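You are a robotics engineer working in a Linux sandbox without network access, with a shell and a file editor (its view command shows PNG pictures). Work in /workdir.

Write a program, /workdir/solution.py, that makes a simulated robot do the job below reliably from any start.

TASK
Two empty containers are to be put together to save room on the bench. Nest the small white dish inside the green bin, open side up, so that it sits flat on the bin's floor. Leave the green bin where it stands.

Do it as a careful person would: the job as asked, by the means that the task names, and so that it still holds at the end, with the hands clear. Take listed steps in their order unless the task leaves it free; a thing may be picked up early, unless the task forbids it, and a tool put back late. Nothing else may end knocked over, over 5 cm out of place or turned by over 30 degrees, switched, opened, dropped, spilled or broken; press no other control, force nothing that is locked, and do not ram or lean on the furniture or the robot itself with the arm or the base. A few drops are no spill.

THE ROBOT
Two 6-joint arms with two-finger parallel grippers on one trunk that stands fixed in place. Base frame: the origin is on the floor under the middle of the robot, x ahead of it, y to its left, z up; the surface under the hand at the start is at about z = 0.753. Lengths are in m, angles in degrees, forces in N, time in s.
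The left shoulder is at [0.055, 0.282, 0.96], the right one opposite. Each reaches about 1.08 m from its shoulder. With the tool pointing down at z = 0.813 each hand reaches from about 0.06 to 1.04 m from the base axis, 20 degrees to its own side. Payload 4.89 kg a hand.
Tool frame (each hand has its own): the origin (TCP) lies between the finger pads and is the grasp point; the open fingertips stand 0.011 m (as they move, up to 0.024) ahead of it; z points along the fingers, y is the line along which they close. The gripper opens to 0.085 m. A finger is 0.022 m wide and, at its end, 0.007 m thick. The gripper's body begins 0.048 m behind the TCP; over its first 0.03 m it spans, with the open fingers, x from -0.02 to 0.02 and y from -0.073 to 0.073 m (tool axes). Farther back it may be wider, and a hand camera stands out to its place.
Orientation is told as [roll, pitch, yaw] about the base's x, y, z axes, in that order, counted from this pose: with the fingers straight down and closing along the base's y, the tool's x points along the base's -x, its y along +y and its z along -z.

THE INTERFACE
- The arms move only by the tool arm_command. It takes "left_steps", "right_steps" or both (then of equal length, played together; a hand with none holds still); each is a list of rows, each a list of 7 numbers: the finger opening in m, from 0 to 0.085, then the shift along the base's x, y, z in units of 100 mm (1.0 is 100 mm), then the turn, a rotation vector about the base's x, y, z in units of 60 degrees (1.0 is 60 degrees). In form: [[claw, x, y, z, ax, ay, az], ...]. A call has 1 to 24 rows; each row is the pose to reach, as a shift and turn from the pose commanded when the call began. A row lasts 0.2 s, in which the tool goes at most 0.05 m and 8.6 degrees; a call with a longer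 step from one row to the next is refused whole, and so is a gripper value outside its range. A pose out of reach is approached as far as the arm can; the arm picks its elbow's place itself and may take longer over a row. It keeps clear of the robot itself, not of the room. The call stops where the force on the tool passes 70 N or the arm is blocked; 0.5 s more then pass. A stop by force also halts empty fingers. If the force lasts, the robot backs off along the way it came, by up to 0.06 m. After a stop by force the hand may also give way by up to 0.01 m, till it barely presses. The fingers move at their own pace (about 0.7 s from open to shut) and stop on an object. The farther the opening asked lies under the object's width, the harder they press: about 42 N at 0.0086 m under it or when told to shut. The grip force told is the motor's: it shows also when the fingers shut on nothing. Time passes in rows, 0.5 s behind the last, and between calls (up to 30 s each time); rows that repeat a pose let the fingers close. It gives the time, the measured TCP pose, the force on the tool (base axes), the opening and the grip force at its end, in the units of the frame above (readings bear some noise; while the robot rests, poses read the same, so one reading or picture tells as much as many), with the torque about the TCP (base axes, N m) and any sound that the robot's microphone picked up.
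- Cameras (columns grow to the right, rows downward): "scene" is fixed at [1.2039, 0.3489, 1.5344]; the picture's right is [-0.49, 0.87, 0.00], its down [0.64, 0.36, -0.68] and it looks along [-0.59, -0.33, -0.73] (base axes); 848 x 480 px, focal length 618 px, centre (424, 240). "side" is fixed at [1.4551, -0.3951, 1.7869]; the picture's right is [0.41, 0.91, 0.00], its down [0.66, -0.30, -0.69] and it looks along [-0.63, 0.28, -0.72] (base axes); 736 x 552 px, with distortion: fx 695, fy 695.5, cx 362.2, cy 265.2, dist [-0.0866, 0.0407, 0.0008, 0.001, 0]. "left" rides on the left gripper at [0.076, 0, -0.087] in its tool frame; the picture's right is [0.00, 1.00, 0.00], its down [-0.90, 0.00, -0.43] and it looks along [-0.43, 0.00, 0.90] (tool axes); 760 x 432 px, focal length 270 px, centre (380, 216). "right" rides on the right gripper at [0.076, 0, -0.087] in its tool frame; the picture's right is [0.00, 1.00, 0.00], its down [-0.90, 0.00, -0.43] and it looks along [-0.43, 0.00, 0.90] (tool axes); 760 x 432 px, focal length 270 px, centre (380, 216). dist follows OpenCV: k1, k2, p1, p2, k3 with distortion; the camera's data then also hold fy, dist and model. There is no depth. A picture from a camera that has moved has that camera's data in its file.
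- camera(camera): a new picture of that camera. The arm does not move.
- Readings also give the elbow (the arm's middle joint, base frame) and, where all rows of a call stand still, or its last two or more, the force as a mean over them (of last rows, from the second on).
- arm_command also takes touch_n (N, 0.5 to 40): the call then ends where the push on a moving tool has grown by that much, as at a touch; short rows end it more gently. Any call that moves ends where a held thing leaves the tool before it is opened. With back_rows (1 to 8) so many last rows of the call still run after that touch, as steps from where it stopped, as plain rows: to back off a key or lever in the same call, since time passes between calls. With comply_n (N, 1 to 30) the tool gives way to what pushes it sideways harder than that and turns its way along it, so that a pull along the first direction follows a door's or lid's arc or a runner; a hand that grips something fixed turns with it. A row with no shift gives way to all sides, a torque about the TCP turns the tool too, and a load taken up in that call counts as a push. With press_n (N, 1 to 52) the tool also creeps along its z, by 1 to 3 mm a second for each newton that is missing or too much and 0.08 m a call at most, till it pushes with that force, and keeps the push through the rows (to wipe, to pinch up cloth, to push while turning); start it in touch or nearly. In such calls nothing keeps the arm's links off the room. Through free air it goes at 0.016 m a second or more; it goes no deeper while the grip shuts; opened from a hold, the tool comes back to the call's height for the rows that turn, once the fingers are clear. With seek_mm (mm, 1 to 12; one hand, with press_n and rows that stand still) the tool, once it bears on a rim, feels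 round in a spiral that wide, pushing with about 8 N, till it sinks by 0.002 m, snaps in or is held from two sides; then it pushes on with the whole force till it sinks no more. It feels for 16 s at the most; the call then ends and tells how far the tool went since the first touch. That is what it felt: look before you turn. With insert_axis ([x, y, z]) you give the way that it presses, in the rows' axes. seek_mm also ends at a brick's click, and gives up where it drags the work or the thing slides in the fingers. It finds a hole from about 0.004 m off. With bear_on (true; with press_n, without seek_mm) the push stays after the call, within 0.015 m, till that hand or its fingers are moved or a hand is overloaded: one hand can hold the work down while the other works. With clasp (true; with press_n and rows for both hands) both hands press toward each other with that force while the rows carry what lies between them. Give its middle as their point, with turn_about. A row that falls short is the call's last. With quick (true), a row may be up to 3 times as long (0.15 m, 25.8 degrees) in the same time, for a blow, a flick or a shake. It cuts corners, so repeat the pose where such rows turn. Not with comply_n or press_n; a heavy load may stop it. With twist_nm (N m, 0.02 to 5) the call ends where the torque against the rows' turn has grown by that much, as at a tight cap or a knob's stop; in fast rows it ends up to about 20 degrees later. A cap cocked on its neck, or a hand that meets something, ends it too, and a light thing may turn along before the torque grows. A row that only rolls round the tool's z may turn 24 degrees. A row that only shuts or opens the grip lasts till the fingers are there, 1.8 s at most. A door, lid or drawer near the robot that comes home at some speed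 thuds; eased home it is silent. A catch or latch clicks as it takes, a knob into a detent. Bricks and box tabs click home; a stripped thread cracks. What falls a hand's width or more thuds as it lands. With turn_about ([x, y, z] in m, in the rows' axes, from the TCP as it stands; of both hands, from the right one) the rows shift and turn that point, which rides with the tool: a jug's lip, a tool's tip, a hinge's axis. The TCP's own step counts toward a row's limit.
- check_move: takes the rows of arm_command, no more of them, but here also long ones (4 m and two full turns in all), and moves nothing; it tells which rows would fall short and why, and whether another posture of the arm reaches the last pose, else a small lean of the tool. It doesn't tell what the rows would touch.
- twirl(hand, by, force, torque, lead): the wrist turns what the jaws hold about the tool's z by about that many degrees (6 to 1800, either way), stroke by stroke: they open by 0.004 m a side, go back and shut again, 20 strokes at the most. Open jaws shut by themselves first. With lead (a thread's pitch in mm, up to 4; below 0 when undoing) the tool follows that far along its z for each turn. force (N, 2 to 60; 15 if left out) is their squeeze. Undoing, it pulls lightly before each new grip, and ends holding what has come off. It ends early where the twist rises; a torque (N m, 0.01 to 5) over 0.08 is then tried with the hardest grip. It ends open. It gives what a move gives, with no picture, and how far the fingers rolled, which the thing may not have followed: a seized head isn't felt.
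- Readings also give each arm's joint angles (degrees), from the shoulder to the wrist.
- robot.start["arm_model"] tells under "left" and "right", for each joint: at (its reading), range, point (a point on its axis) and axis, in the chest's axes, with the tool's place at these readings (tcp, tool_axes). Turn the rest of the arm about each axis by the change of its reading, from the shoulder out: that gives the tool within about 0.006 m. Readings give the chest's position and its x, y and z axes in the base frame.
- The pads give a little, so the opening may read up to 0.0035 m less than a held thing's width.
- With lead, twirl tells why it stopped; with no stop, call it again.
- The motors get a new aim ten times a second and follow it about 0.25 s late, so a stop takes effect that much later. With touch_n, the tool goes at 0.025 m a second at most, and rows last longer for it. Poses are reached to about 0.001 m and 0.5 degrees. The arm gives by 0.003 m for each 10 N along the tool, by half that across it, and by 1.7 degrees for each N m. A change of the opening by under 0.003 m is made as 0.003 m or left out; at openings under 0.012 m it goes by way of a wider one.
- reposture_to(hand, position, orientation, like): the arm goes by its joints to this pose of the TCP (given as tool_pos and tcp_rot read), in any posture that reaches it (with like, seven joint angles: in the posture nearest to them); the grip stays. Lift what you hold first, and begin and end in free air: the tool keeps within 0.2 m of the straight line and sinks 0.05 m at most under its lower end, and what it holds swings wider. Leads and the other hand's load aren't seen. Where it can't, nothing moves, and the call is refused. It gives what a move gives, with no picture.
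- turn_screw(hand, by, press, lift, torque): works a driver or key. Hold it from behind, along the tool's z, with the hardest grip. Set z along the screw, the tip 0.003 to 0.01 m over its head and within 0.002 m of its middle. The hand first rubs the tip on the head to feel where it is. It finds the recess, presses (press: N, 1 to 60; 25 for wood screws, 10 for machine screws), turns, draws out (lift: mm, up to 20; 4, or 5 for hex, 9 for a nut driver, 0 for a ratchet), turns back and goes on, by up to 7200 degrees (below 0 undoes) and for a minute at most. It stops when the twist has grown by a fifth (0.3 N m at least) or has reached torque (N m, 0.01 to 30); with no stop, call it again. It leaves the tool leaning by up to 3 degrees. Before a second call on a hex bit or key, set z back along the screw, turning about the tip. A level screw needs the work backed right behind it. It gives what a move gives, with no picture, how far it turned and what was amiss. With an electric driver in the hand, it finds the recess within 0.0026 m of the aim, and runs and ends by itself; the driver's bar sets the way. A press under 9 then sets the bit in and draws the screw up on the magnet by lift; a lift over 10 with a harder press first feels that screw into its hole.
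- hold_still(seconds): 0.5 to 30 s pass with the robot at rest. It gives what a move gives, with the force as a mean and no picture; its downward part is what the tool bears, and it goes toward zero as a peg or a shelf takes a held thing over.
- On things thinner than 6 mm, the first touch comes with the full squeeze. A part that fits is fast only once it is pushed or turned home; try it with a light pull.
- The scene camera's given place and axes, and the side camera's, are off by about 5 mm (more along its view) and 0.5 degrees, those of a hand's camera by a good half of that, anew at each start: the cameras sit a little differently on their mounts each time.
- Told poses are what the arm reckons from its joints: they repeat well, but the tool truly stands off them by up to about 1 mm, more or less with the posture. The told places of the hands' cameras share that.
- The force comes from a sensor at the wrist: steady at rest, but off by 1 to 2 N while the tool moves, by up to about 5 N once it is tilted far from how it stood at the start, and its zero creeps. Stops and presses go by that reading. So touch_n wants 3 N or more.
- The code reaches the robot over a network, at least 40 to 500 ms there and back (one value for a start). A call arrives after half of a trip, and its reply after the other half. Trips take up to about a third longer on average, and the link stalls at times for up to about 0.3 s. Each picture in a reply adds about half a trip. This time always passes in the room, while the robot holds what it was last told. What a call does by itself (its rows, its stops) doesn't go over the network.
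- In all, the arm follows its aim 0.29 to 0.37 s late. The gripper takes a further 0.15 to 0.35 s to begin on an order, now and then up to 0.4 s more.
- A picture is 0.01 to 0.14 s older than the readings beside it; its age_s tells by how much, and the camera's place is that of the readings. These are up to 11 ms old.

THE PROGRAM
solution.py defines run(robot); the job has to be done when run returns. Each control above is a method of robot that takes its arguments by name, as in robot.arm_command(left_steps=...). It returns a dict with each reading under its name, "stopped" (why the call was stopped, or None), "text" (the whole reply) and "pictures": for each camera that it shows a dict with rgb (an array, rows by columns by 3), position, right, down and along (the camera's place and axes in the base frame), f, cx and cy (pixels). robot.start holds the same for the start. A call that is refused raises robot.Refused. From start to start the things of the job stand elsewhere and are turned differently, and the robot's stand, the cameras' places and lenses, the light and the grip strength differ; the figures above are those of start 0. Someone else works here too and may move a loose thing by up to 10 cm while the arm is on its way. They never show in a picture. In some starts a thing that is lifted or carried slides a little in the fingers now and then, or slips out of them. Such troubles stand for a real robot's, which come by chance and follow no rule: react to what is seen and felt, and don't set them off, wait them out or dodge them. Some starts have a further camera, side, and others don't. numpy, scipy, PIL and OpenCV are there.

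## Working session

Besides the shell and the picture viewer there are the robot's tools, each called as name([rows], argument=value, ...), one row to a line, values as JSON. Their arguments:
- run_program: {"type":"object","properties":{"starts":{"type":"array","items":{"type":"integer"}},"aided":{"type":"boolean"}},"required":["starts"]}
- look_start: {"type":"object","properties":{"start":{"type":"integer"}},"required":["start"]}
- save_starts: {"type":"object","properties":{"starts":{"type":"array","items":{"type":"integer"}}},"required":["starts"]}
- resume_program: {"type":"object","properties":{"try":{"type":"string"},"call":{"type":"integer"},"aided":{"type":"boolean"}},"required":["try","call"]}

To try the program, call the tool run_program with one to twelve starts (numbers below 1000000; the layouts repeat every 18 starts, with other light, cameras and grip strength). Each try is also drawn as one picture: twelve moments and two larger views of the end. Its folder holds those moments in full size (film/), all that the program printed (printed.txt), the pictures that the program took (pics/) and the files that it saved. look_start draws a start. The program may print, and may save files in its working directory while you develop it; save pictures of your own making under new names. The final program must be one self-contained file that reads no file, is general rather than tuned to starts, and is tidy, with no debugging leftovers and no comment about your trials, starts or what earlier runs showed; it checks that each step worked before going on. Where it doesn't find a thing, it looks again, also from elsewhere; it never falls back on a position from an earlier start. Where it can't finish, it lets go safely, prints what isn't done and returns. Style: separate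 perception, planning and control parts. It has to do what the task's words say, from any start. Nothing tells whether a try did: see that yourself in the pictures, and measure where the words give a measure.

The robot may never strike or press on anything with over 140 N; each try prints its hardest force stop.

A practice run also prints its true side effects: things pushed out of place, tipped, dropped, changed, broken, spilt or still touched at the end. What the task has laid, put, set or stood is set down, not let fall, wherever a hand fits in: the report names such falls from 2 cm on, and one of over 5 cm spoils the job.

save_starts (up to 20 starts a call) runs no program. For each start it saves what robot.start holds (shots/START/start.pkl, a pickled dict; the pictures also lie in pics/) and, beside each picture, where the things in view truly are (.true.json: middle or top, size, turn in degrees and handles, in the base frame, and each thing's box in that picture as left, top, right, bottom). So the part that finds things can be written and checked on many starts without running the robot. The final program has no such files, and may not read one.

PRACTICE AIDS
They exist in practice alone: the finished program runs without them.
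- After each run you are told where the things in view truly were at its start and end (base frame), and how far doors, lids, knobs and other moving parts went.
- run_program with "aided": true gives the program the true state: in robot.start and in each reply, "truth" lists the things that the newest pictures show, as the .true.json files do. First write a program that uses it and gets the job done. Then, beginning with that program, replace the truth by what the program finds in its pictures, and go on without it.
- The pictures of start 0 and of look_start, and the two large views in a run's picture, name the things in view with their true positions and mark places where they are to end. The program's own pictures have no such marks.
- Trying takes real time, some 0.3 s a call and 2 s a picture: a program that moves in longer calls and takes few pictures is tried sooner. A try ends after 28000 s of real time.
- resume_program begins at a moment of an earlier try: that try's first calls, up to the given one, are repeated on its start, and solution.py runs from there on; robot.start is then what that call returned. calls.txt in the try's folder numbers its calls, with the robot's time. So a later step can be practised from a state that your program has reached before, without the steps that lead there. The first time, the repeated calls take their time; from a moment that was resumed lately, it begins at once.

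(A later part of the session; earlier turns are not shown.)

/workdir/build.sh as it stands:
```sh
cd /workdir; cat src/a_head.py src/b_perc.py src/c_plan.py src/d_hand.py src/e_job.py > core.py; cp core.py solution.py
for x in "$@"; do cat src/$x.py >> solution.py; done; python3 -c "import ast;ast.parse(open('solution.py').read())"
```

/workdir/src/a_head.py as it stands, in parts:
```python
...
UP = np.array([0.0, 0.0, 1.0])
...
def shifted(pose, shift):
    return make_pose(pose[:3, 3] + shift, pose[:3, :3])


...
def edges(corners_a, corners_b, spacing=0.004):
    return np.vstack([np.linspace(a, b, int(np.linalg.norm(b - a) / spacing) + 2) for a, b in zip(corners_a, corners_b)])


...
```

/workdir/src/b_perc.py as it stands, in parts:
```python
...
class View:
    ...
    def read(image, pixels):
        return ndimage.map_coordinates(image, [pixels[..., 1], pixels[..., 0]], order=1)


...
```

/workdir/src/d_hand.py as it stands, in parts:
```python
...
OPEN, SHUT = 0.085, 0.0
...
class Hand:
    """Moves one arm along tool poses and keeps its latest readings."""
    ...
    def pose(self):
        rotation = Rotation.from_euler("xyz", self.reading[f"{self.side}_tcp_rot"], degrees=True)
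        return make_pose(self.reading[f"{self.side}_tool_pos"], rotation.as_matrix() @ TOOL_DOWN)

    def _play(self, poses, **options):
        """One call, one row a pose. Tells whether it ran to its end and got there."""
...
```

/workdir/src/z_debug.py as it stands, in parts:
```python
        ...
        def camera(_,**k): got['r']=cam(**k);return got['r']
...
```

```bash
cd /workdir; cat src/e_job.py src/z_debug.py; cat tplan2.py tplan.py reach.py data.py
```

```text
MAX_ROUNDS = 14
LOOK_YAWS = np.radians([-65, 0, 65])
WHOLE_BENCH = (np.array([0.72, 0.0]), 0.45)
SWEEP = [(0.82, 0.0), (0.80, -0.2), (0.80, 0.2), (0.60, -0.1), (0.60, 0.15)]


class Job:
    """Look, plan, move the dish and look again, till it lies nested."""

    def __init__(self, robot):
        self.robot = robot
        self.hands = {side: Hand(robot, side) for side in ("right", "left")}
        self.hand = self.hands["right"]
        self.scene = Scene()
        self.switch_cost = 0.0
        self.regrips = 0

    def run(self):
        """Gives None when the job is done, else what is amiss."""
        self.glance(self.robot.start["pictures"])
        if self.scene.dish is not None and self.scene.bin is not None:
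            self.plan()
        trouble, misses = None, 0
        for _ in range(MAX_ROUNDS):
            trouble = self.survey(misses)
            if trouble:
                misses += 1
                if misses > len(SWEEP):
                    break
                continue
            misses = 0
            if self.scene.nested():
                return None
            plan = self.plan()
            trouble = "the dish does not lie flat in the bin"
            if plan is None:
                return trouble + ", and there is no safe way to take it there"
            if self.hand.calibrated and self.pick(plan):
                self.place(plan)
        return trouble

    def plan(self):
        """Plan the next move and change hands if the other one does it better."""
        costs = [(hand.model, 0 if hand is self.hand else self.switch_cost) for hand in self.hands.values()]
        plan = make_plan(costs, self.scene)
        if plan is not None and plan.arm.side != self.hand.side:
            self.hand.park()
            self.hand = self.hands[plan.arm.side]
        self.switch_cost += 0.3
        return plan

    def glance(self, pictures=None):
        """Rough places of the things, from the fixed cameras."""
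        names = [name for name in ("scene", "side") if name in self.robot.start["pictures"]]
        pictures = pictures or {name: self.robot.camera(camera=name)["pictures"][name] for name in names}
        views = [View(pictures[name]) for name in names]
        for name, tub, colour, least in (("bin", BIN, "green", 0.6), ("red_bin", BIN, "red", 0.45), ("dish", DISH, "white", 0.7)):
            fit = max((find_level(view, tub, colour, BENCH_Z, WHOLE_BENCH) for view in views), key=lambda fit: fit.quality)
            if fit.quality > least:
                setattr(self.scene, name, flat_pose(fit.pose[0, 3], fit.pose[1, 3], yaw_of(fit.pose)))

    def survey(self, misses):
        """Find the bins and the dish with the hand camera. Gives what was not found, if anything."""
        hand, scene = self.hand, self.scene
        if misses == 1:
            hand.park()
            self.glance()
        known = [pose[:2, 3] for pose in (scene.bin, scene.dish) if pose is not None]
        target = np.mean(known, axis=0) if known and misses < 2 else np.array(SWEEP[max(misses - 1, 0)])
        area = (target, 0.36)
        yaws = LOOK_YAWS if hand.model.spin(hand.aim) < 0 else LOOK_YAWS[::-1]
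        views, tools = zip(*[(hand.look_from(look_pose(hand.model, target, yaw)), hand.pose) for yaw in yaws])
        views = list(views)
        bin_pose = find_level_tub(views, BIN, "green", BENCH_Z, area, least=0.5)
        if bin_pose is None:
            return "the green bin was not found"
        if not hand.calibrated:
            hand.calibrate(views, tools, bin_pose)
        scene.bin = find_level_tub(views, BIN, "green", BENCH_Z, area, least=0.6)
        if scene.bin is None:
            return "the green bin was not found"
        red_bin = find_level_tub(views, BIN, "red", BENCH_Z, area, least=0.45)
        scene.red_bin = scene.red_bin if red_bin is None else red_bin
        dish = find_lying_dish(views, scene, area)
        if dish is None:
            views += [hand.look_from(look_pose(hand.model, target + [0, side * 0.13], 0)) for side in (-1, 1)]
            dish = find_fallen_dish(views, scene.bins, area)
        if dish is None:
            return "the white dish was not found"
        scene.dish = dish
        scene.clutter = Clutter(views, scene, area)
        return None

    def dish_still_there(self, tolerance):
        """Look at the dish from close by. Takes up a small change of its place; False after a large one."""
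        scene, view = self.scene, self.hand.look()
        if tilt_of(scene.dish) > LEVEL_TILT:
            return shows_dish(view, scene.dish, scene.bins)
        fit = fit_rim([view], DISH, "white", scene.dish, bins=scene.bins)
        shift = (fit.pose[:3, 3] - scene.dish[:3, 3]) * [1, 1, 0]
        yaw = yaw_of(np.linalg.inv(scene.dish) @ fit.pose)
        if not fit.good or np.linalg.norm(shift) + 0.03 * abs(yaw) > tolerance:
            return False
        scene.dish = shifted(scene.dish, shift) @ flat_pose(0, 0, yaw, 0)
        return True

    def pick(self, plan):
        """Take hold of the dish, looking at each stage since it may be moved meanwhile."""
        hand, scene, grasp = self.hand, self.scene, plan.grasp
        away = standoff(scene.dish, grasp)
        hand.opening = grasp.opening
        there = hand.go(shifted(scene.dish @ grasp.tool, away))
        for share, tolerance in ((0.4, 0.009), (0.0, 0.006)):
            there = (there and self.dish_still_there(tolerance)
                     and hand.feel_towards(shifted(scene.dish @ grasp.tool, share * away)))
        if there and self.dish_still_there(0.005):
            hand.set_fingers(SHUT)
            if hand.holds(grasp.width):
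                return True
            hand.set_fingers(grasp.opening)
        hand.back_off(away)
        return False

    def hold_now(self, view, grasp):
        """The hold on the dish as the picture shows it: it can slide and turn between the pads."""
        closing = np.abs(grasp.tool[:3, 1])
        play = np.concatenate([0.01 - 0.009 * closing, 0.01 + 0.2 * closing])
        guess = self.hand.pose @ np.linalg.inv(grasp.tool)
        fit = fit_rim([view], DISH, "white", guess, play, (0.010, 0.005, 0.003, 0.002), self.scene.bins)
        if fit.found < 0.65 or fit.seen < 0.3 or abs(grasp.lean) > np.radians(30):
            return grasp
        return replace(grasp, tool=np.linalg.inv(fit.pose) @ self.hand.pose)

    def bin_now(self, view):
        """The green bin's pose as the picture shows it, or None."""
        fit = fit_rim([view], BIN, "green", self.scene.bin)
        if fit.found > 0.6 and fit.seen > 0.35:
            return flat_pose(fit.pose[0, 3], fit.pose[1, 3], yaw_of(fit.pose))
        return find_level_tub([view], BIN, "green", BENCH_Z, (self.scene.bin[:2, 3], 0.25), least=0.6)

    def place(self, plan):
        """Carry the held dish to where the plan says and set it down; else put it back. Ends with an empty hand."""
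        hand, scene, grasp = self.hand, self.scene, plan.grasp
        origin = hand.aim
        hand.rise_to(raised_to_carry(origin, grasp)[2, 3])
        if hand.holds(grasp.width):
            grasp = self.hold_now(hand.look(), grasp)
            if grasp.depth < 0.008 and tilt_of(scene.dish) < LEVEL_TILT and self.regrips < 2:
                self.regrips += 1
            elif self.deliver(plan, grasp):
                return
        if hand.holds(grasp.width):
            hand.rise_to(raised_to_carry(hand.aim, grasp)[2, 3])
            hand.follow(carry_path(hand.model, grasp, hand.aim, origin)[0] or [raised_to_carry(origin, grasp)], CARRY_STEP)
            hand.feel_towards(origin)
        hand.let_go(grasp.release)

    def deliver(self, plan, grasp):
        """Tells whether the dish was set down where it should go."""
        hand, scene = self.hand, self.scene
        goal = None
        for _ in range(6):
            if goal is None:
                goal = plan.destination(grasp, scene, hand.aim)[0]
                path = None if goal is None else carry_path(hand.model, grasp, hand.aim, goal)[0]
                if path is None:
                    return False
                hand.follow(path, CARRY_STEP)
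            if not hand.holds(grasp.width):
                return False
            view = hand.look()
            held, bin_pose = self.hold_now(view, grasp), self.bin_now(view) if plan.spot is None else scene.bin
            if bin_pose is None:
                self.glance()
                goal = None
                continue
            steady = distance_between(bin_pose, scene.bin, BIN) < 0.004 and same_hold(held, grasp)
            scene.bin, grasp = bin_pose, held
            if steady:
                floor_z = scene.ground(goal[:3, 3]) - lowest(shifted(goal, -goal[:3, 3]), grasp.load())
                goal = shifted(goal, UP * (floor_z - goal[2, 3]))
                untouched = hand.feel_towards(shifted(goal, -UP * 0.004))
                if not hand.holds(grasp.width):
                    return False
                if untouched or hand.pose[2, 3] - floor_z < 0.012:
                    hand.let_go(grasp.release)
                    return True
                hand.rise_to(raised_to_carry(hand.aim, grasp)[2, 3])
            goal = None
        return False


def run(robot):
    job = Job(robot)
    try:
        trouble = job.run()
    except robot.Refused as refusal:
        trouble = f"the robot refused a call ({refusal})"
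    print(f"Not done: {trouble}." if trouble else "Done: the white dish lies flat in the green bin, open side up.")

# ---- development only
import pickle,time as _t,traceback
_f=open('dbg.txt','w');LOG=[];KNOWN={}
def dbg(*a): print(*a,file=_f,flush=True)
def fmt(x):
    if isinstance(x,np.ndarray) and x.shape==(4,4): return f'[{x[0,3]:.4f} {x[1,3]:.4f} {x[2,3]:.4f} yaw {np.degrees(yaw_of(x)):.0f} tilt {np.degrees(tilt_of(x)):.0f}]'
    if isinstance(x,Plan): return f"Plan({x.arm.side} {'end' if abs(x.grasp.tool[0,1])>.5 else 'side'} w {x.grasp.width} lean {np.degrees(x.grasp.lean):.0f} cost {x.cost:.2f} spot {fmt(x.spot)})"
    if isinstance(x,Grasp): return f'Grasp(lean {np.degrees(x.lean):.1f} depth {x.depth*1000:.1f} at {np.round(x.tool[:3,3]*1000,1)})'
    if isinstance(x,np.ndarray): return str(np.round(x,4))
    return str(x)
def tstr():
    d=KNOWN.get('screw dish');return f"TRUE {d['centre']} yaw {d['yaw']} tilt {d['tilt']}" if d else ''
def trace(owner,name,extra=None):
    fn=getattr(owner,name) if owner else globals()[name]
    def w(*a,**k):
        t=_t.process_time();r=fn(*a,**k);dbg(name,'->',fmt(r),extra(*a) if extra else '',f'({_t.process_time()-t:.1f}s)');return r
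    setattr(owner,name,w) if owner else globals().__setitem__(name,w)
for n in('camera_shift','find_fallen_dish','make_plan'): trace(None,n)
def _sc(j,*a):
    LOG.append(dict(kind='scene',scene=(j.scene.dish,j.scene.bin,j.scene.red_bin),truth={k:dict(v) for k,v in KNOWN.items()}))
    return f"dish mid {fmt(middle_of(j.scene.dish)) if j.scene.dish is not None else None} {fmt(j.scene.dish)} bin {fmt(j.scene.bin)} red {fmt(j.scene.red_bin)} {tstr()}"
for n in('survey','glance'): trace(Job,n,_sc)
for n in('pick','deliver','hold_now','bin_now'): trace(Job,n)
trace(Job,'dish_still_there',lambda j,*a:fmt(j.scene.dish))
_play=Hand._play
def _p(s,poses,**o):
    r=_play(s,poses,**o)
    if not r: dbg('   stop',s.side,s.reading['t'],fmt(s.pose[:3,3]),'aim',fmt(poses[-1][:3,3]),'gap',s.reading[s.side+'_finger_gap'],s.reading[s.side+'_force'],(s.reading['stopped'] or 'SHORT '+s.reading['text'][-200:])[:110])
    return r
Hand._play=_p
_look=Hand.look
def _l(s):
    cam=s.robot.camera;got={}
    class R:
        def camera(_,**k): got['r']=cam(**k);return got['r']
    rb,s.robot=s.robot,R()
    try: v=_look(s)
    finally: s.robot=rb
    for t in got['r'].get('truth',[]):
        if 'bin' in t['name'] or 'dish' in t['name']: KNOWN.setdefault(t['name'],{}).update(t)
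    p=dict(got['r']['pictures'][s.side])
    LOG.append(dict(kind='view',cam=s.side,pic=p,tool=s.pose,opening=s.reading[s.side+'_finger_gap'],shift=s.camera_shift,tag=traceback.extract_stack()[-2].name,truth={k:dict(v) for k,v in KNOWN.items()}))
    return v
Hand.look=_l
_run=run
def run(robot):
    try: _run(robot)
    finally: pickle.dump(LOG,open('log.pkl','wb'))
from tplan import *
for i in range(18):
    s=pickle.load(open(f'shots/{i}/start.pkl','rb'));arms=[(ArmModel(s,k),0) for k in ('right','left')]
    sc=scene_of(i);t=time.time();p=make_plan(arms,sc);print(i,p and (p.arm.side,round(np.degrees(p.grasp.lean)),round(float(p.cost),2),round(p.grasp.depth,4)),f'{time.time()-t:.1f}s',end=' | ')
import pickle,time,sys
from core import *
from reach import truth
def scene_of(i):
    t=truth(i);d=t['screw dish'];b=t['green tested bin'];r=t.get('red reject bin',dict(centre=[.65,.055],yaw=91))
    return Scene(flat_pose(*d['centre'][:2],np.radians(d['yaw'])),flat_pose(*b['top'][:2],np.radians(b['yaw']+90)),flat_pose(*r['centre'][:2],np.radians(r['yaw']+90)))
def desc(p,sc):
    if p is None: return 'NONE'
    g=p.grasp.tool;tool=sc.dish@g;pl=sc.bin@p.seat@g
    load=np.vstack([transform(g,finger_points(RELEASE_OPENING)),DISH.shell()]);room=-BIN.distance(transform(p.seat,footprint(load,.064))).max()-BIN.wall
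    bow=carry_path(p.arm,shifted(tool,UP*CARRY_HEIGHT),shifted(pl,UP*CARRY_HEIGHT))[1]
    return f"{p.arm.side:5s} {'end ' if abs(g[0,1])>.5 else 'side'} lean {np.degrees(np.arcsin(g[2,0])):5.0f} cost {p.cost:.2f} slack {p.arm.slack(shifted(tool,UP*CARRY_HEIGHT)):.3f} {p.arm.slack(shifted(pl,UP*CARRY_HEIGHT)):.3f} spin {np.degrees(p.arm.spin(tool)):5.0f} {np.degrees(p.arm.spin(pl)):5.0f} room {room:.3f} bow {bow:.3f}"
if __name__=='__main__':
  for i in range(18):
    s=pickle.load(open(f'shots/{i}/start.pkl','rb'));arms=[ArmModel(s,k) for k in ('right','left')]
    if i==0:
        for a in arms:
            print(vars(a))
            T=make_pose([.8,0,.8],turn(UP*1.)@TOOL_DOWN);print(np.degrees(a.spin(T)),np.degrees(a.spin(a.with_spin(T,.3))),a.slack(T), make_pose([0,0,0],TOOL_DOWN@turn([0,.2,0]))[:3,0])
    sc=scene_of(i);t=time.time();p=make_plan(arms,sc);print(i,desc(p,sc),f'{time.time()-t:.1f}s')
import json,glob,numpy as np
def truth(i):
    d={}
    for f in glob.glob(f'shots/{i}/pics/*.true.json'):
        for t in json.load(open(f))['things']:
            d.setdefault(t['name'],{}).update(t)
    return d
def ext(side,p,z):
    s=1 if side=='L' else -1
    W=p-0.2417*z; b=np.array([0.06,0.42*s,0.96]); v=W-b
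    r=np.hypot(v[0],v[1]); a=np.arctan2(v[1],v[0])+s*np.arcsin(0.134/r)
    f=np.array([np.cos(a),np.sin(a),0]); n=np.array([-f[1],f[0],0])
    a5=np.cross(z,n); a5/=np.linalg.norm(a5)
    w=v-0.1*a5
    return np.hypot(w@f,w[2])
if __name__=='__main__':
  for i in range(18):
    t=truth(i); d=np.array(t['screw dish']['centre'][:2]); a=np.radians(t['screw dish']['yaw'])
    b=np.array(t['green tested bin']['top'][:2]); ba=np.radians(t['green tested bin']['yaw']+90)
    bu=np.array([np.cos(ba),np.sin(ba)]); bu*=np.sign(bu[0])
    u=np.array([np.cos(a),np.sin(a)]); 
    D=np.array([0,0,-1.])
    out=f'{i:2d} dish {d} {t["screw dish"]["yaw"]%180:4.0f} bin {b} '
    for s in 'LR':
        out+=f'| {s} ends '+' '.join(f'{ext(s,np.array([*(d+k*u*0.041),0.782]),D):.3f}' for k in (1,-1))+f' ctr {ext(s,np.array([*d,0.778]),D):.3f} bin {ext(s,np.array([*(b-bu*0.025),0.782]),D):.3f} hi {ext(s,np.array([*(b-bu*0.025),0.855]),D):.3f}'
    print(out)
import pickle,glob,json
from core import *
from reach import truth
from logm import montage
def mkview(e):
    parts=[transform(e['tool'],p.reshape(-1,3)) for p in finger_parts(e['opening'])] if e['cam'] in('left','right') else ()
    return View(e['pic'],parts)
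def logs(pat='runs/00[45]_*/log.pkl'):
    for f in sorted(glob.glob(pat)):
        for e in pickle.load(open(f,'rb')):
            e['run']=f.split('/')[1];yield e
def tdish(t):
    d=t['screw dish'];return flat_pose(*d['centre'][:2],np.radians(d['yaw']),d['centre'][2]-.009)
def tbin(t):
    b=t['green tested bin'];return flat_pose(*b['top'][:2],np.radians(b['yaw']+90))
def tred(t):
    b=t.get('red reject bin');return b and flat_pose(*b['centre'][:2],np.radians(b['yaw']+90))
def draw(im,v,tub,pose,col,full=False):
    for pts in ([tub.rim()[0]]+([tub.outline(0)[0]] if full else [])):
        cv2.polylines(im,[(v.pixels(transform(pose,pts))*16).round().astype(np.int32)],True,col,1,cv2.LINE_AA,4)
```

```bash
cd /workdir; python3 - <<'E'
s=open('src/a_head.py').read()
s=s.replace("""    return np.vstack([np.linspace(a, b, int(np.linalg.norm(b - a) / spacing) + 2) for a, b in zip(corners_a, corners_b)])""","""    pairs = zip(np.array(corners_a), np.array(corners_b))
    return np.vstack([np.linspace(a, b, int(np.linalg.norm(b - a) / spacing) + 2) for a, b in pairs])""")
open('src/a_head.py','w').write(s)
E
sh build.sh z_debug; python3 tplan2.py
```

```text
0 ('left', -6, 0.16, np.float64(0.0135)) 0.8s | 1 ('right', 12, 0.3, np.float64(0.0135)) 0.6s | 2 ('right', -6, 0.23, np.float64(0.0135)) 0.9s | 3 ('right', -12, 0.48, np.float64(0.0135)) 0.8s | 4 ('left', 22, 0.95, np.float64(0.0135)) 0.9s | 5 ('left', 6, 0.21, np.float64(0.0135)) 1.3s | 6 ('right', -6, 0.32, np.float64(0.0135)) 1.2s | 7 ('left', -6, 0.13, np.float64(0.0135)) 1.1s | 8 ('right', 17, 0.59, np.float64(0.0135)) 1.1s | 9 ('right', 17, 0.51, np.float64(0.0135)) 1.1s | 10 ('left', 28, 2.55, np.float64(0.0135)) 0.9s | 11 ('left', -6, 0.24, np.float64(0.0135)) 1.1s | 12 ('right', 12, 0.26, np.float64(0.0135))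 1.4s | 13 ('right', 0, 0.01, np.float64(0.0135)) 1.0s | 14 ('right', 0, 0.12, np.float64(0.0135)) 1.2s | 15 ('right', 22, 2.04, np.float64(0.0135)) 1.3s | 16 ('right', 17, 1.4, np.float64(0.0135)) 1.8s | 17 ('right', 6, 0.09, np.float64(0.0135)) 1.2s | 
```

run_program(starts=[0,13,10], aided=true)

```text
start 0: the program ran to its end; ended at 159 s after 75 calls; force stops 0; side effects: none; picture: runs/006_start0/film.png
truly, at the start (base frame, m): screw dish middle [0.918, 0.07, 0.762], turned -141.0 degrees; green tested bin top [0.828, -0.106, 0.755], turned -81.0 degrees; supply mains plug middle [0.555, -0.288, 0.819], turned 180.0 degrees; tester mains plug middle [0.655, -0.288, 0.819], turned 180.0 degrees; tester lid middle [0.589, 0.238, 0.834], turned to -0.0 degrees (shut 0.0, open 100.0); test button middle [0.598, 0.355, 0.807], slid to -0.0 (shut 0.0, open 0.004); circuit board tester middle [0.588, 0.28, 0.796], turned 90.0 degrees; tester power switch middle [0.599, 0.393, 0.808], turned to -12.0 degrees (shut -12.0, open 12.0); tester mains cord middle [0.575, -0.077, 0.766]; supply mains cord middle [0.512, 0.241, 0.761]; ink pad middle [0.815, -0.242, 0.761], turned 90.0 degrees; green tested bin middle [0.828, -0.106, 0.783], turned -81.0 degrees; red reject bin middle [0.65, 0.055, 0.783], turned 91.0 degrees; circuit board middle [0.651, 0.055, 0.762], turned -177.0 degrees; circuit board middle [0.801, 0.346, 0.771], turned 96.0 degrees; inspection stamp middle [0.95, -0.235, 0.792], turned -180.0 degrees
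truly, at the end (base frame, m): screw dish middle [0.848, -0.104, 0.766], turned -171.0 degrees; green tested bin top [0.828, -0.106, 0.755], turned -81.0 degrees; supply mains plug middle [0.555, -0.288, 0.819], turned 180.0 degrees; green tested bin middle [0.828, -0.106, 0.783], turned -81.0 degrees; tester mains plug middle [0.655, -0.288, 0.819], turned 180.0 degrees; silicone key strip middle [0.857, 0.167, 0.768], turned 177.0 degrees; red reject bin middle [0.65, 0.055, 0.783], turned 91.0 degrees; silicone key strip middle [0.861, 0.189, 0.768], turned 177.0 degrees; circuit board middle [0.651, 0.055, 0.762], turned -177.0 degrees; key strip tray middle [0.86, 0.2, 0.771], turned 88.0 degrees; silicone key strip middle [0.857, 0.211, 0.768], turned 179.0 degrees; silicone key strip middle [0.863, 0.233, 0.768], turned 178.0 degrees; ink pad middle [0.815, -0.242, 0.761], turned 90.0 degrees; tester mains cord middle [0.575, -0.077, 0.766]; inspection stamp middle [0.95, -0.235, 0.792], turned -180.0 degrees; lot card middle [0.984, 0.2, 0.761], turned 90.0 degrees
truly, parts that move: tester lid turns from 0 (shut) to 100 (open) degrees: -0 at the start, -0 to -0 on the way, -0 at the end; test button slides from 0 (shut) to 4 (open) mm: -0 at the start, -0 to -0 on the way, -0 at the end; tester power switch turns from -12 (shut) to 12 (open) degrees: -12 at the start, -12 to -12 on the way, -12 at the end
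Done: the white dish lies flat in the green bin, open side up.

start 13: the program ran to its end; ended at 67 s after 26 calls; force stops 0; side effects: none; picture: runs/006_start13/film.png
truly, at the start (base frame, m): screw dish middle [0.869, -0.043, 0.762], turned 9.0 degrees; green tested bin top [0.85, -0.15, 0.755], turned 90.0 degrees; tester lid middle [0.589, 0.188, 0.834], turned to -0.0 degrees (shut 0.0, open 100.0); supply mains plug middle [0.555, -0.338, 0.819], turned 180.0 degrees; test button middle [0.598, 0.305, 0.807], slid to -0.0 (shut 0.0, open 0.004); circuit board tester middle [0.588, 0.23, 0.796], turned 90.0 degrees; tester mains plug middle [0.655, -0.338, 0.819], turned 180.0 degrees; tester power switch middle [0.599, 0.343, 0.808], turned to -12.0 degrees (shut -12.0, open 12.0); supply mains cord middle [0.512, 0.191, 0.761]; tester mains cord middle [0.575, -0.127, 0.766]; red reject bin middle [0.65, 0.005, 0.783], turned 91.0 degrees; circuit board middle [0.651, 0.005, 0.762], turned -177.0 degrees; circuit board middle [0.801, 0.296, 0.771], turned 96.0 degrees; silicone key strip middle [0.857, 0.161, 0.768], turned 179.0 degrees; silicone key strip middle [0.863, 0.183, 0.768], turned 178.0 degrees; silicone key strip middle [0.861, 0.139, 0.768], turned 177.0 degrees
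truly, at the end (base frame, m): screw dish middle [0.871, -0.15, 0.766], turned 0.0 degrees; green tested bin top [0.85, -0.15, 0.755], turned 90.0 degrees; green tested bin middle [0.85, -0.15, 0.783], turned 90.0 degrees; tester lid middle [0.589, 0.188, 0.834], turned to -0.0 degrees (shut 0.0, open 100.0); inspection stamp middle [0.95, -0.285, 0.792], turned -180.0 degrees; ink pad middle [0.815, -0.292, 0.761], turned 90.0 degrees; silicone key strip middle [0.857, 0.117, 0.768], turned 177.0 degrees; red reject bin middle [0.65, 0.005, 0.783], turned 91.0 degrees; silicone key strip middle [0.861, 0.139, 0.768], turned 177.0 degrees; circuit board middle [0.651, 0.005, 0.762], turned -177.0 degrees; key strip tray middle [0.86, 0.15, 0.771], turned 88.0 degrees; silicone key strip middle [0.857, 0.161, 0.768], turned 179.0 degrees; test button middle [0.598, 0.305, 0.807], slid to -0.0 (shut 0.0, open 0.004); circuit board tester middle [0.588, 0.23, 0.796], turned 90.0 degrees; silicone key strip middle [0.863, 0.183, 0.768], turned 178.0 degrees; lot card middle [0.984, 0.15, 0.761], turned 90.0 degrees
truly, parts that move: tester lid turns from 0 (shut) to 100 (open) degrees: -0 at the start, -0 to -0 on the way, -0 at the end; test button slides from 0 (shut) to 4 (open) mm: -0 at the start, -0 to -0 on the way, -0 at the end; tester power switch turns from -12 (shut) to 12 (open) degrees: -12 at the start, -12 to -12 on the way, -12 at the end
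Done: the white dish lies flat in the green bin, open side up.

start 10: the program ran to its end; ended at 70 s after 28 calls; force stops 0; side effects: none; picture: runs/006_start10/film.png
truly, at the start (base frame, m): screw dish middle [0.971, 0.078, 0.762], turned -90.0 degrees; green tested bin top [0.9, -0.05, 0.755], turned 90.0 degrees; supply mains plug middle [0.605, -0.238, 0.819], turned -180.0 degrees; tester mains plug middle [0.705, -0.238, 0.819], turned -180.0 degrees; tester lid middle [0.639, 0.288, 0.834], turned to -0.0 degrees (shut 0.0, open 100.0); supply mains cord middle [0.562, 0.291, 0.761]; circuit board tester middle [0.638, 0.33, 0.796], turned 90.0 degrees; test button middle [0.648, 0.405, 0.807], slid to -0.0 (shut 0.0, open 0.004); tester power switch middle [0.648, 0.443, 0.808], turned to -12.0 degrees (shut -12.0, open 12.0); tester mains cord middle [0.625, -0.027, 0.766]; red reject bin middle [0.7, 0.105, 0.783], turned 91.0 degrees; ink pad middle [0.865, -0.192, 0.761], turned 90.0 degrees; circuit board middle [0.701, 0.106, 0.762], turned -177.0 degrees
truly, at the end (base frame, m): screw dish middle [0.905, -0.051, 0.766], turned -90.0 degrees; green tested bin top [0.9, -0.05, 0.755], turned 90.0 degrees; green tested bin middle [0.9, -0.05, 0.783], turned 90.0 degrees; supply mains plug middle [0.605, -0.238, 0.819], turned -180.0 degrees; red reject bin middle [0.7, 0.105, 0.783], turned 91.0 degrees; tester mains plug middle [0.705, -0.238, 0.819], turned -180.0 degrees; silicone key strip middle [0.907, 0.217, 0.768], turned 177.0 degrees; circuit board middle [0.701, 0.106, 0.762], turned -177.0 degrees; silicone key strip middle [0.911, 0.239, 0.768], turned 177.0 degrees; key strip tray middle [0.91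, 0.25, 0.771], turned 88.0 degrees; silicone key strip middle [0.907, 0.261, 0.768], turned 179.0 degrees; silicone key strip middle [0.913, 0.283, 0.768], turned 178.0 degrees; tester mains cord middle [0.625, -0.027, 0.766]; ink pad middle [0.865, -0.192, 0.761], turned 90.0 degrees; inspection stamp middle [1.0, -0.185, 0.792], turned -180.0 degrees; tester lid middle [0.639, 0.288, 0.834], turned to -0.0 degrees (shut 0.0, open 100.0)
truly, parts that move: tester lid turns from 0 (shut) to 100 (open) degrees: -0 at the start, -0 to -0 on the way, -0 at the end; test button slides from 0 (shut) to 4 (open) mm: -0 at the start, -0 to -0 on the way, -0 at the end; tester power switch turns from -12 (shut) to 12 (open) degrees: -12 at the start, -12 to -12 on the way, -12 at the end
Done: the white dish lies flat in the green bin, open side up.
```

```bash
cd /workdir; for r in runs/006_*; do echo == $r; cat $r/dbg.txt | cut -c1-330; done
```

```text
== runs/006_start0
glance -> None dish mid [0.9197 0.0722 0.762 ] [0.9197 0.0722 0.7530 yaw 39 tilt 0] bin [0.8305 -0.1037 0.7530 yaw 10 tilt 0] red [0.6480 0.0540 0.7530 yaw 1 tilt 0]  (7.6s)
make_plan -> Plan(left end w 0.003 lean -6 cost 0.18 spot None)  (1.0s)
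camera_shift -> [-0.0016  0.0007  0.0043]  (0.1s)
survey -> None dish mid [0.9186 0.0677 0.762 ] [0.9186 0.0677 0.7530 yaw 38 tilt 0] bin [0.8284 -0.1076 0.7530 yaw 9 tilt 0] red [0.6512 0.0536 0.7530 yaw 1 tilt 0] TRUE [0.918, 0.07, 0.762] yaw -141.0 tilt 0 (8.2s)
make_plan -> Plan(left end w 0.003 lean -6 cost 0.19 spot None)  (0.8s)
dish_still_there -> True [0.9180 0.0687 0.7530 yaw 38 tilt 0] (0.1s)
dish_still_there -> True [0.9179 0.0692 0.7530 yaw 38 tilt 0] (0.1s)
dish_still_there -> True [0.9175 0.0690 0.7530 yaw 38 tilt 0] (0.1s)
pick -> True  (0.3s)
   stop left 39.6 [0.8845 0.0455 0.8499] aim [0.8846 0.0452 0.8569] gap 0.0 [0.0, -0.4, 0.0] stopped in row 6 (left hand): the held thing left the tool; the commanded pose is now the measured one
survey -> None dish mid [0.9176 0.0663 0.762 ] [0.9176 0.0663 0.7530 yaw 38 tilt 0] bin [0.8285 -0.1077 0.7530 yaw 9 tilt 0] red [0.6510 0.0536 0.7530 yaw 1 tilt 0] TRUE [0.917, 0.068, 0.762] yaw -142.0 tilt 0 (7.3s)
make_plan -> Plan(left end w 0.003 lean -6 cost 0.19 spot None)  (0.7s)
dish_still_there -> True [0.9165 0.0670 0.7530 yaw 38 tilt 0] (0.1s)
dish_still_there -> True [0.9167 0.0674 0.7530 yaw 38 tilt 0] (0.1s)
dish_still_there -> True [0.9162 0.0676 0.7530 yaw 38 tilt 0] (0.1s)
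pick -> True  (0.2s)
   stop left 71.9 [0.8833 0.0434 0.8566] aim [0.8833 0.0436 0.8569] gap 0.0 [-0.1, 0.4, 0.7] stopped in row 6 (left hand): the held thing left the tool; the commanded pose is now the measured one
survey -> None dish mid [0.9068 0.0598 0.762 ] [0.9068 0.0598 0.7530 yaw 37 tilt 0] bin [0.8284 -0.1076 0.7530 yaw 9 tilt 0] red [0.6512 0.0535 0.7530 yaw 1 tilt 0] TRUE [0.906, 0.062, 0.762] yaw -142.0 tilt 0 (7.1s)
make_plan -> Plan(left end w 0.003 lean -6 cost 0.19 spot None)  (1.0s)
dish_still_there -> True [0.9062 0.0609 0.7530 yaw 37 tilt 0] (0.1s)
dish_still_there -> True [0.9059 0.0611 0.7530 yaw 37 tilt 0] (0.1s)
dish_still_there -> True [0.9060 0.0613 0.7530 yaw 37 tilt 0] (0.1s)
pick -> True  (0.3s)
   stop left 104.0 [0.8721 0.0376 0.85  ] aim [0.8722 0.0377 0.8569] gap 0.0 [-0.2, 0.0, 0.4] stopped in row 6 (left hand): the held thing left the tool; the commanded pose is now the measured one
survey -> None dish mid [0.9061 0.0594 0.762 ] [0.9061 0.0594 0.7530 yaw 36 tilt 0] bin [0.8285 -0.1077 0.7530 yaw 9 tilt 0] red [0.6510 0.0537 0.7530 yaw 1 tilt 0] TRUE [0.905, 0.061, 0.762] yaw -143.0 tilt 0 (9.0s)
make_plan -> Plan(left end w 0.003 lean -6 cost 0.19 spot None)  (1.0s)
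dish_still_there -> True [0.9048 0.0601 0.7530 yaw 36 tilt 0] (0.1s)
dish_still_there -> True [0.9047 0.0605 0.7530 yaw 37 tilt 0] (0.1s)
dish_still_there -> True [0.9046 0.0606 0.7530 yaw 36 tilt 0] (0.1s)
pick -> True  (0.3s)
hold_now -> Grasp(lean -5.8 depth 12.9 at [-40.9   2.1  30.4])  (0.0s)
hold_now -> Grasp(lean -5.5 depth 13.3 at [-40.9   1.3  30. ])  (0.0s)
bin_now -> [0.8288 -0.1069 0.7530 yaw 9 tilt 0]  (0.0s)
   stop left 146.8 [ 0.8073 -0.1094  0.7872] aim [ 0.8075 -0.1091  0.7846] gap 0.0027 [-0.2, 0.1, 1.9] stopped in row 20 (left hand): the force on the tool changed by as much as was asked; the commanded pose now l
deliver -> True  (0.1s)
survey -> None dish mid [ 0.848  -0.1053  0.766 ] [0.8480 -0.1053 0.7570 yaw 9 tilt 0] bin [0.8284 -0.1077 0.7530 yaw 9 tilt 0] red [0.6508 0.0536 0.7530 yaw 1 tilt 0] TRUE [0.848, -0.104, 0.766] yaw -171.0 tilt 0 (8.1s)
== runs/006_start10
glance -> None dish mid [0.9705 0.0834 0.762 ] [0.9705 0.0834 0.7530 yaw 90 tilt 0] bin [0.9004 -0.0458 0.7530 yaw 0 tilt 0] red [0.6994 0.1092 0.7530 yaw 1 tilt 0]  (7.2s)
make_plan -> Plan(left side w 0.003 lean 28 cost 2.49 spot None)  (1.1s)
camera_shift -> [ 0.0015  0.0011 -0.0002]  (0.1s)
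survey -> None dish mid [0.9706 0.0776 0.762 ] [0.9706 0.0776 0.7530 yaw 90 tilt 0] bin [0.8998 -0.0502 0.7530 yaw 0 tilt 0] red [0.6998 0.1042 0.7530 yaw 1 tilt 0] TRUE [0.971, 0.078, 0.762] yaw -90.0 tilt 0 (8.7s)
make_plan -> Plan(left side w 0.003 lean 28 cost 2.56 spot None)  (1.6s)
dish_still_there -> True [0.9699 0.0775 0.7530 yaw 90 tilt 0] (0.1s)
dish_still_there -> True [0.9701 0.0775 0.7530 yaw 90 tilt 0] (0.1s)
dish_still_there -> True [0.9702 0.0779 0.7530 yaw 90 tilt 0] (0.1s)
pick -> True  (0.3s)
hold_now -> Grasp(lean 28.2 depth 12.7 at [ 7.  28.  31.9])  (0.0s)
hold_now -> Grasp(lean 28.5 depth 13.2 at [ 7.3 27.7 31.4])  (0.0s)
bin_now -> [0.8994 -0.0505 0.7530 yaw 0 tilt 0]  (0.0s)
   stop left 56.4 [ 0.8767 -0.0441  0.7896] aim [ 0.8768 -0.0439  0.7872] gap 0.0026 [-0.5, -1.0, 1.0] stopped in row 20 (left hand): the force on the tool changed by as much as was asked; the commanded pose now l
deliver -> True  (0.1s)
survey -> None dish mid [ 0.905  -0.0514  0.766 ] [0.9050 -0.0514 0.7570 yaw 91 tilt 0] bin [0.8997 -0.0502 0.7530 yaw 0 tilt 0] red [0.6996 0.1044 0.7530 yaw 1 tilt 0] TRUE [0.905, -0.051, 0.766] yaw -90.0 tilt 0 (7.5s)
== runs/006_start13
glance -> None dish mid [ 0.8744 -0.0467  0.762 ] [0.8744 -0.0467 0.7530 yaw 9 tilt 0] bin [0.8567 -0.1550 0.7530 yaw -0 tilt 0] red [0.6554 0.0006 0.7530 yaw 1 tilt 0]  (7.2s)
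make_plan -> Plan(right end w 0.003 lean 0 cost 0.01 spot None)  (1.3s)
camera_shift -> [-0.0013 -0.     -0.001 ]  (0.1s)
survey -> None dish mid [ 0.8702 -0.0434  0.762 ] [0.8702 -0.0434 0.7530 yaw 9 tilt 0] bin [0.8516 -0.1503 0.7530 yaw 0 tilt 0] red [0.6509 0.0038 0.7530 yaw 1 tilt 0] TRUE [0.869, -0.043, 0.762] yaw 9.0 tilt 0 (8.7s)
make_plan -> Plan(right end w 0.003 lean 0 cost 0.01 spot None)  (0.8s)
dish_still_there -> True [0.8695 -0.0433 0.7530 yaw 9 tilt 0] (0.1s)
dish_still_there -> True [0.8698 -0.0426 0.7530 yaw 9 tilt 0] (0.1s)
dish_still_there -> True [0.8696 -0.0416 0.7530 yaw 9 tilt 0] (0.1s)
pick -> True  (0.3s)
hold_now -> Grasp(lean -0.4 depth 13.9 at [-41.2   0.6  28.5])  (0.0s)
hold_now -> Grasp(lean -0.5 depth 13.7 at [-41.3   0.1  28.7])  (0.0s)
bin_now -> [0.8510 -0.1496 0.7530 yaw 0 tilt 0]  (0.0s)
   stop right 52.4 [ 0.8309 -0.1499  0.7864] aim [ 0.8304 -0.1498  0.7833] gap 0.0028 [0.0, 0.6, 0.7] stopped in row 20 (right hand): the force on the tool changed by as much as was asked; the commanded pose now 
deliver -> True  (0.1s)
survey -> None dish mid [ 0.8726 -0.1509  0.766 ] [0.8726 -0.1509 0.7570 yaw 0 tilt 0] bin [0.8515 -0.1504 0.7530 yaw 0 tilt 0] red [0.6509 0.0037 0.7530 yaw 1 tilt 0] TRUE [0.871, -0.15, 0.766] yaw 0.0 tilt 0 (6.6s)
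```

View /workdir/runs/006_start0/film.png

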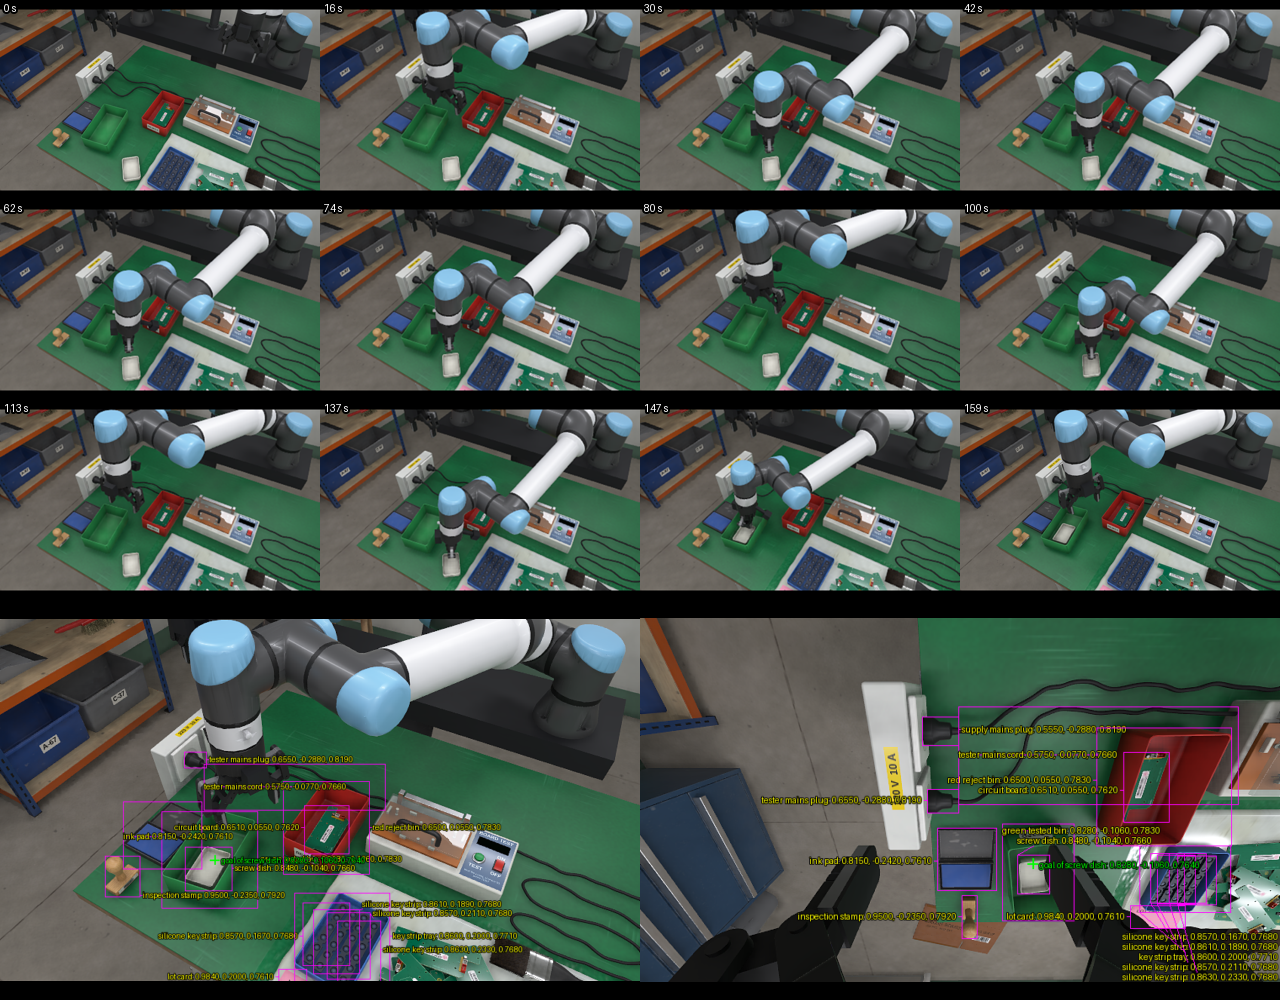

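```bash
cd /workdir; cut -c1-260 runs/006_start0/calls.txt | sed -n 1,24p; ls runs/006_start0 runs/006_start0/pics | head -60; ls runs; cat src/x_aided.py
```

```text
1 10.0 s arm_command
2 13.1 s arm_command
3 13.1 s camera
4 16.1 s arm_command
5 16.2 s camera
6 19.1 s arm_command
7 19.2 s camera
8 29.9 s arm_command
9 29.9 s camera
10 33.3 s arm_command
11 33.3 s camera
12 35.9 s arm_command
13 35.9 s camera
14 38.1 s arm_command
15 39.6 s arm_command
16 41.7 s arm_command
17 43.0 s arm_command
18 44.9 s arm_command
19 44.9 s camera
20 47.9 s arm_command
21 47.9 s camera
22 50.9 s arm_command
23 50.9 s camera
24 61.8 s arm_command
runs/006_start0:
calls.txt
dbg.txt
film
film.png
log.pkl
pics
printed.txt
solution.py

runs/006_start0/pics:
000_left.json
000_left.png
000_right.json
000_right.png
000_scene.json
000_scene.png
000_side.json
000_side.png
004_left.json
004_left.png
007_left.json
007_left.png
009_left.json
009_left.png
012_left.json
012_left.png
014_left.json
014_left.png
017_left.json
017_left.png
024_left.json
024_left.png
027_left.json
027_left.png
029_left.json
029_left.png
032_left.json
032_left.png
034_left.json
034_left.png
037_left.json
037_left.png
044_left.json
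044_left.png
047_left.json
047_left.png
049_left.json
049_left.png
052_left.json
052_left.png
054_left.json
054_left.png
057_left.json
057_left.png
064_left.json
064_left.png
067_left.json
067_left.png
069_left.json
002_start12
003_start12
004_start0
004_start13
004_start15
004_start8
005_start1
005_start14
005_start16
005_start3
005_start4
005_start5
005_start7
005_start9
006_start0
006_start10
006_start13
import pickle,functools
print=functools.partial(print,file=open("dbg.txt","w"),flush=True)
def run(robot):
    hands={s:Hand(robot,s) for s in ('right','left')}
    known={};log=[]
    def eat(r):
        for t in r['truth']: known.setdefault(t['name'],{}).update(t)
    eat(robot.start)
    def look(tag,h,*cams):
        for c in cams or (h.side,):
            r=robot.camera(camera=c);eat(r)
            log.append(dict(tag=tag,cam=c,pic=r['pictures'][c],truth={k:dict(v) for k,v in known.items() if 'bin' in k or 'dish' in k},tool=h.pose,opening=h.opening))
        d=known['screw dish'];print(tag,'t',h.reading['t'],'tcp',h.pose[:3,3],'gap',h.reading[h.side+'_finger_gap'],h.reading[h.side+'_gripper_force'],'F',h.reading[h.side+'_force'],h.reading['stopped'],'| dish',d['centre'],d['yaw'],d['tilt'],'bin',known['green tested bin']['top'],known['green tested bin']['yaw'])
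    def scene():
        d=known['screw dish'];b=known['green tested bin'];r=known.get('red reject bin',dict(centre=[.65,.055],yaw=91))
        return Scene(flat_pose(*d['centre'][:2],np.radians(d['yaw'])),flat_pose(*b['top'][:2],np.radians(b['yaw']+90)),flat_pose(*r['centre'][:2],np.radians(r['yaw']+90)))
    try:
        h=hands['right']
        h.go(make_pose([0.79,-0.02,0.99],TOOL_DOWN@turn([0,-0.17,0])));look('survey',h,'right','scene')
        for k in range(3):
            sc=scene();p=make_plan([x.model for x in hands.values()],sc)
            if p is None: print('no plan');return
            if p.arm.side!=h.side:
                h.rise_to(0.88);h.go(h.home);h=hands[p.arm.side]
            tool=sc.dish@p.grasp.tool
            h.opening=PINCH_OPENING
            print('go',h.go(shifted(tool,UP*CARRY_HEIGHT)));look('hover',h)
            def moved(): return np.linalg.norm(scene().dish[:3,3]-sc.dish[:3,3])>0.004
            if moved(): continue
            print(h.feel_towards(shifted(tool,UP*0.025),0.005));look('near',h)
            if moved(): h.rise_to(0.86);continue
            print(h.feel_towards(tool));look('down',h)
            if moved(): h.rise_to(0.86);continue
            break
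        h.set_fingers(SHUT);look('shut',h)
        h.rise_to(tool[2,3]+0.012,0.006);look('lift1',h)
        h.rise_to(tool[2,3]+CARRY_HEIGHT);look('lift2',h,h.side,'scene')
        for k in range(2):
            sc=scene();seat,c=best_seat(p.arm,p.grasp,sc.bin,h.aim);goal=sc.bin@seat@p.grasp.tool
            print(h.follow(carry_path(p.arm,h.aim,shifted(goal,UP*CARRY_HEIGHT))[0],step=0.025));look('over',h,h.side,'scene','side')
            if np.linalg.norm(scene().bin[:3,3]-sc.bin[:3,3])<0.004: break
        print(h.feel_towards(shifted(goal,UP*0.03),0.005));look('half',h)
        print(h.feel_towards(shifted(goal,-UP*0.006),0.003));look('touch',h);print('dz',h.pose[2,3]-goal[2,3])
        h.set_fingers(RELEASE_OPENING);look('open',h)
        h.rise_to(goal[2,3]+CARRY_HEIGHT);look('up',h)
        h.go(make_pose([0.79,-0.02 if h.side=='right' else 0.03,0.99],TOOL_DOWN@turn([0,-0.17,0])));look('end',h,h.side,'scene','side')
    finally:
        pickle.dump(log,open('log.pkl','wb'))
```

```bash
cd /workdir; cat > src/x_lift.py <<'E'

def run(robot):
    f=open('dbg.txt','w')
    def P(*a): print(*a,file=f,flush=True)
    P(robot.start['text'][:900])
    h=Hand(robot,'left');h.opening=SHUT
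    for k in range(10):
        h._play([shifted(h.aim,UP*0.004),shifted(h.aim,UP*0.008)])
        r=robot.camera(camera='left')
        d=[t for t in r.get('truth',[]) if 'dish' in t['name']]
        P(h.reading['t'],h.pose[:3,3],h.reading['left_finger_gap'],h.reading['left_gripper_force'],h.reading['left_force'],h.reading['left_moment'],h.reading['stopped'],d and (d[0]['centre'],d[0]['yaw'],d[0]['tilt']))
E
sh build.sh x_lift
```

```text
(no output)
```

resume_program(try="runs/006_start0", call=14, aided=true)

```text
start 0: the program ran to its end; ended at 50 s after 20 calls; force stops 0; side effects: none; picture: runs/007_start0/film.png
truly, at the start (base frame, m): screw dish middle [0.918, 0.07, 0.762], turned -141.0 degrees; green tested bin top [0.828, -0.106, 0.755], turned -81.0 degrees; supply mains plug middle [0.555, -0.288, 0.819], turned 180.0 degrees; tester mains plug middle [0.655, -0.288, 0.819], turned 180.0 degrees; tester lid middle [0.589, 0.238, 0.834], turned to -0.0 degrees (shut 0.0, open 100.0); test button middle [0.598, 0.355, 0.807], slid to -0.0 (shut 0.0, open 0.004); circuit board tester middle [0.588, 0.28, 0.796], turned 90.0 degrees; tester power switch middle [0.599, 0.393, 0.808], turned to -12.0 degrees (shut -12.0, open 12.0); tester mains cord middle [0.575, -0.077, 0.766]; supply mains cord middle [0.512, 0.241, 0.761]; ink pad middle [0.815, -0.242, 0.761], turned 90.0 degrees; green tested bin middle [0.828, -0.106, 0.783], turned -81.0 degrees; red reject bin middle [0.65, 0.055, 0.783], turned 91.0 degrees; circuit board middle [0.651, 0.055, 0.762], turned -177.0 degrees; circuit board middle [0.801, 0.346, 0.771], turned 96.0 degrees; inspection stamp middle [0.95, -0.235, 0.792], turned -180.0 degrees
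truly, at the end (base frame, m): screw dish middle [0.914, 0.067, 0.762], turned -142.0 degrees; green tested bin top [0.828, -0.106, 0.755], turned -81.0 degrees; silicone key strip middle [0.857, 0.167, 0.768], turned 177.0 degrees; silicone key strip middle [0.861, 0.189, 0.768], turned 177.0 degrees; key strip tray middle [0.86, 0.2, 0.771], turned 88.0 degrees; green tested bin middle [0.828, -0.106, 0.783], turned -81.0 degrees; silicone key strip middle [0.857, 0.211, 0.768], turned 179.0 degrees; lot card middle [0.984, 0.2, 0.761], turned 90.0 degrees; silicone key strip middle [0.863, 0.233, 0.768], turned 178.0 degrees; supply mains plug middle [0.555, -0.288, 0.819], turned 180.0 degrees; tester mains plug middle [0.655, -0.288, 0.819], turned 180.0 degrees; red reject bin middle [0.65, 0.055, 0.783], turned 91.0 degrees; circuit board middle [0.651, 0.055, 0.762], turned -177.0 degrees; inspection stamp middle [0.95, -0.235, 0.792], turned -180.0 degrees; ink pad middle [0.815, -0.242, 0.761], turned 90.0 degrees; circuit board middle [0.854, 0.351, 0.772], turned -86.0 degrees
truly, parts that move: tester lid turns from 0 (shut) to 100 (open) degrees: -0 at the start, -0 to -0 on the way, -0 at the end; test button slides from 0 (shut) to 4 (open) mm: -0 at the start, -0 to -0 on the way, -0 at the end; tester power switch turns from -12 (shut) to 12 (open) degrees: -12 at the start, -12 to -12 on the way, -12 at the end
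```

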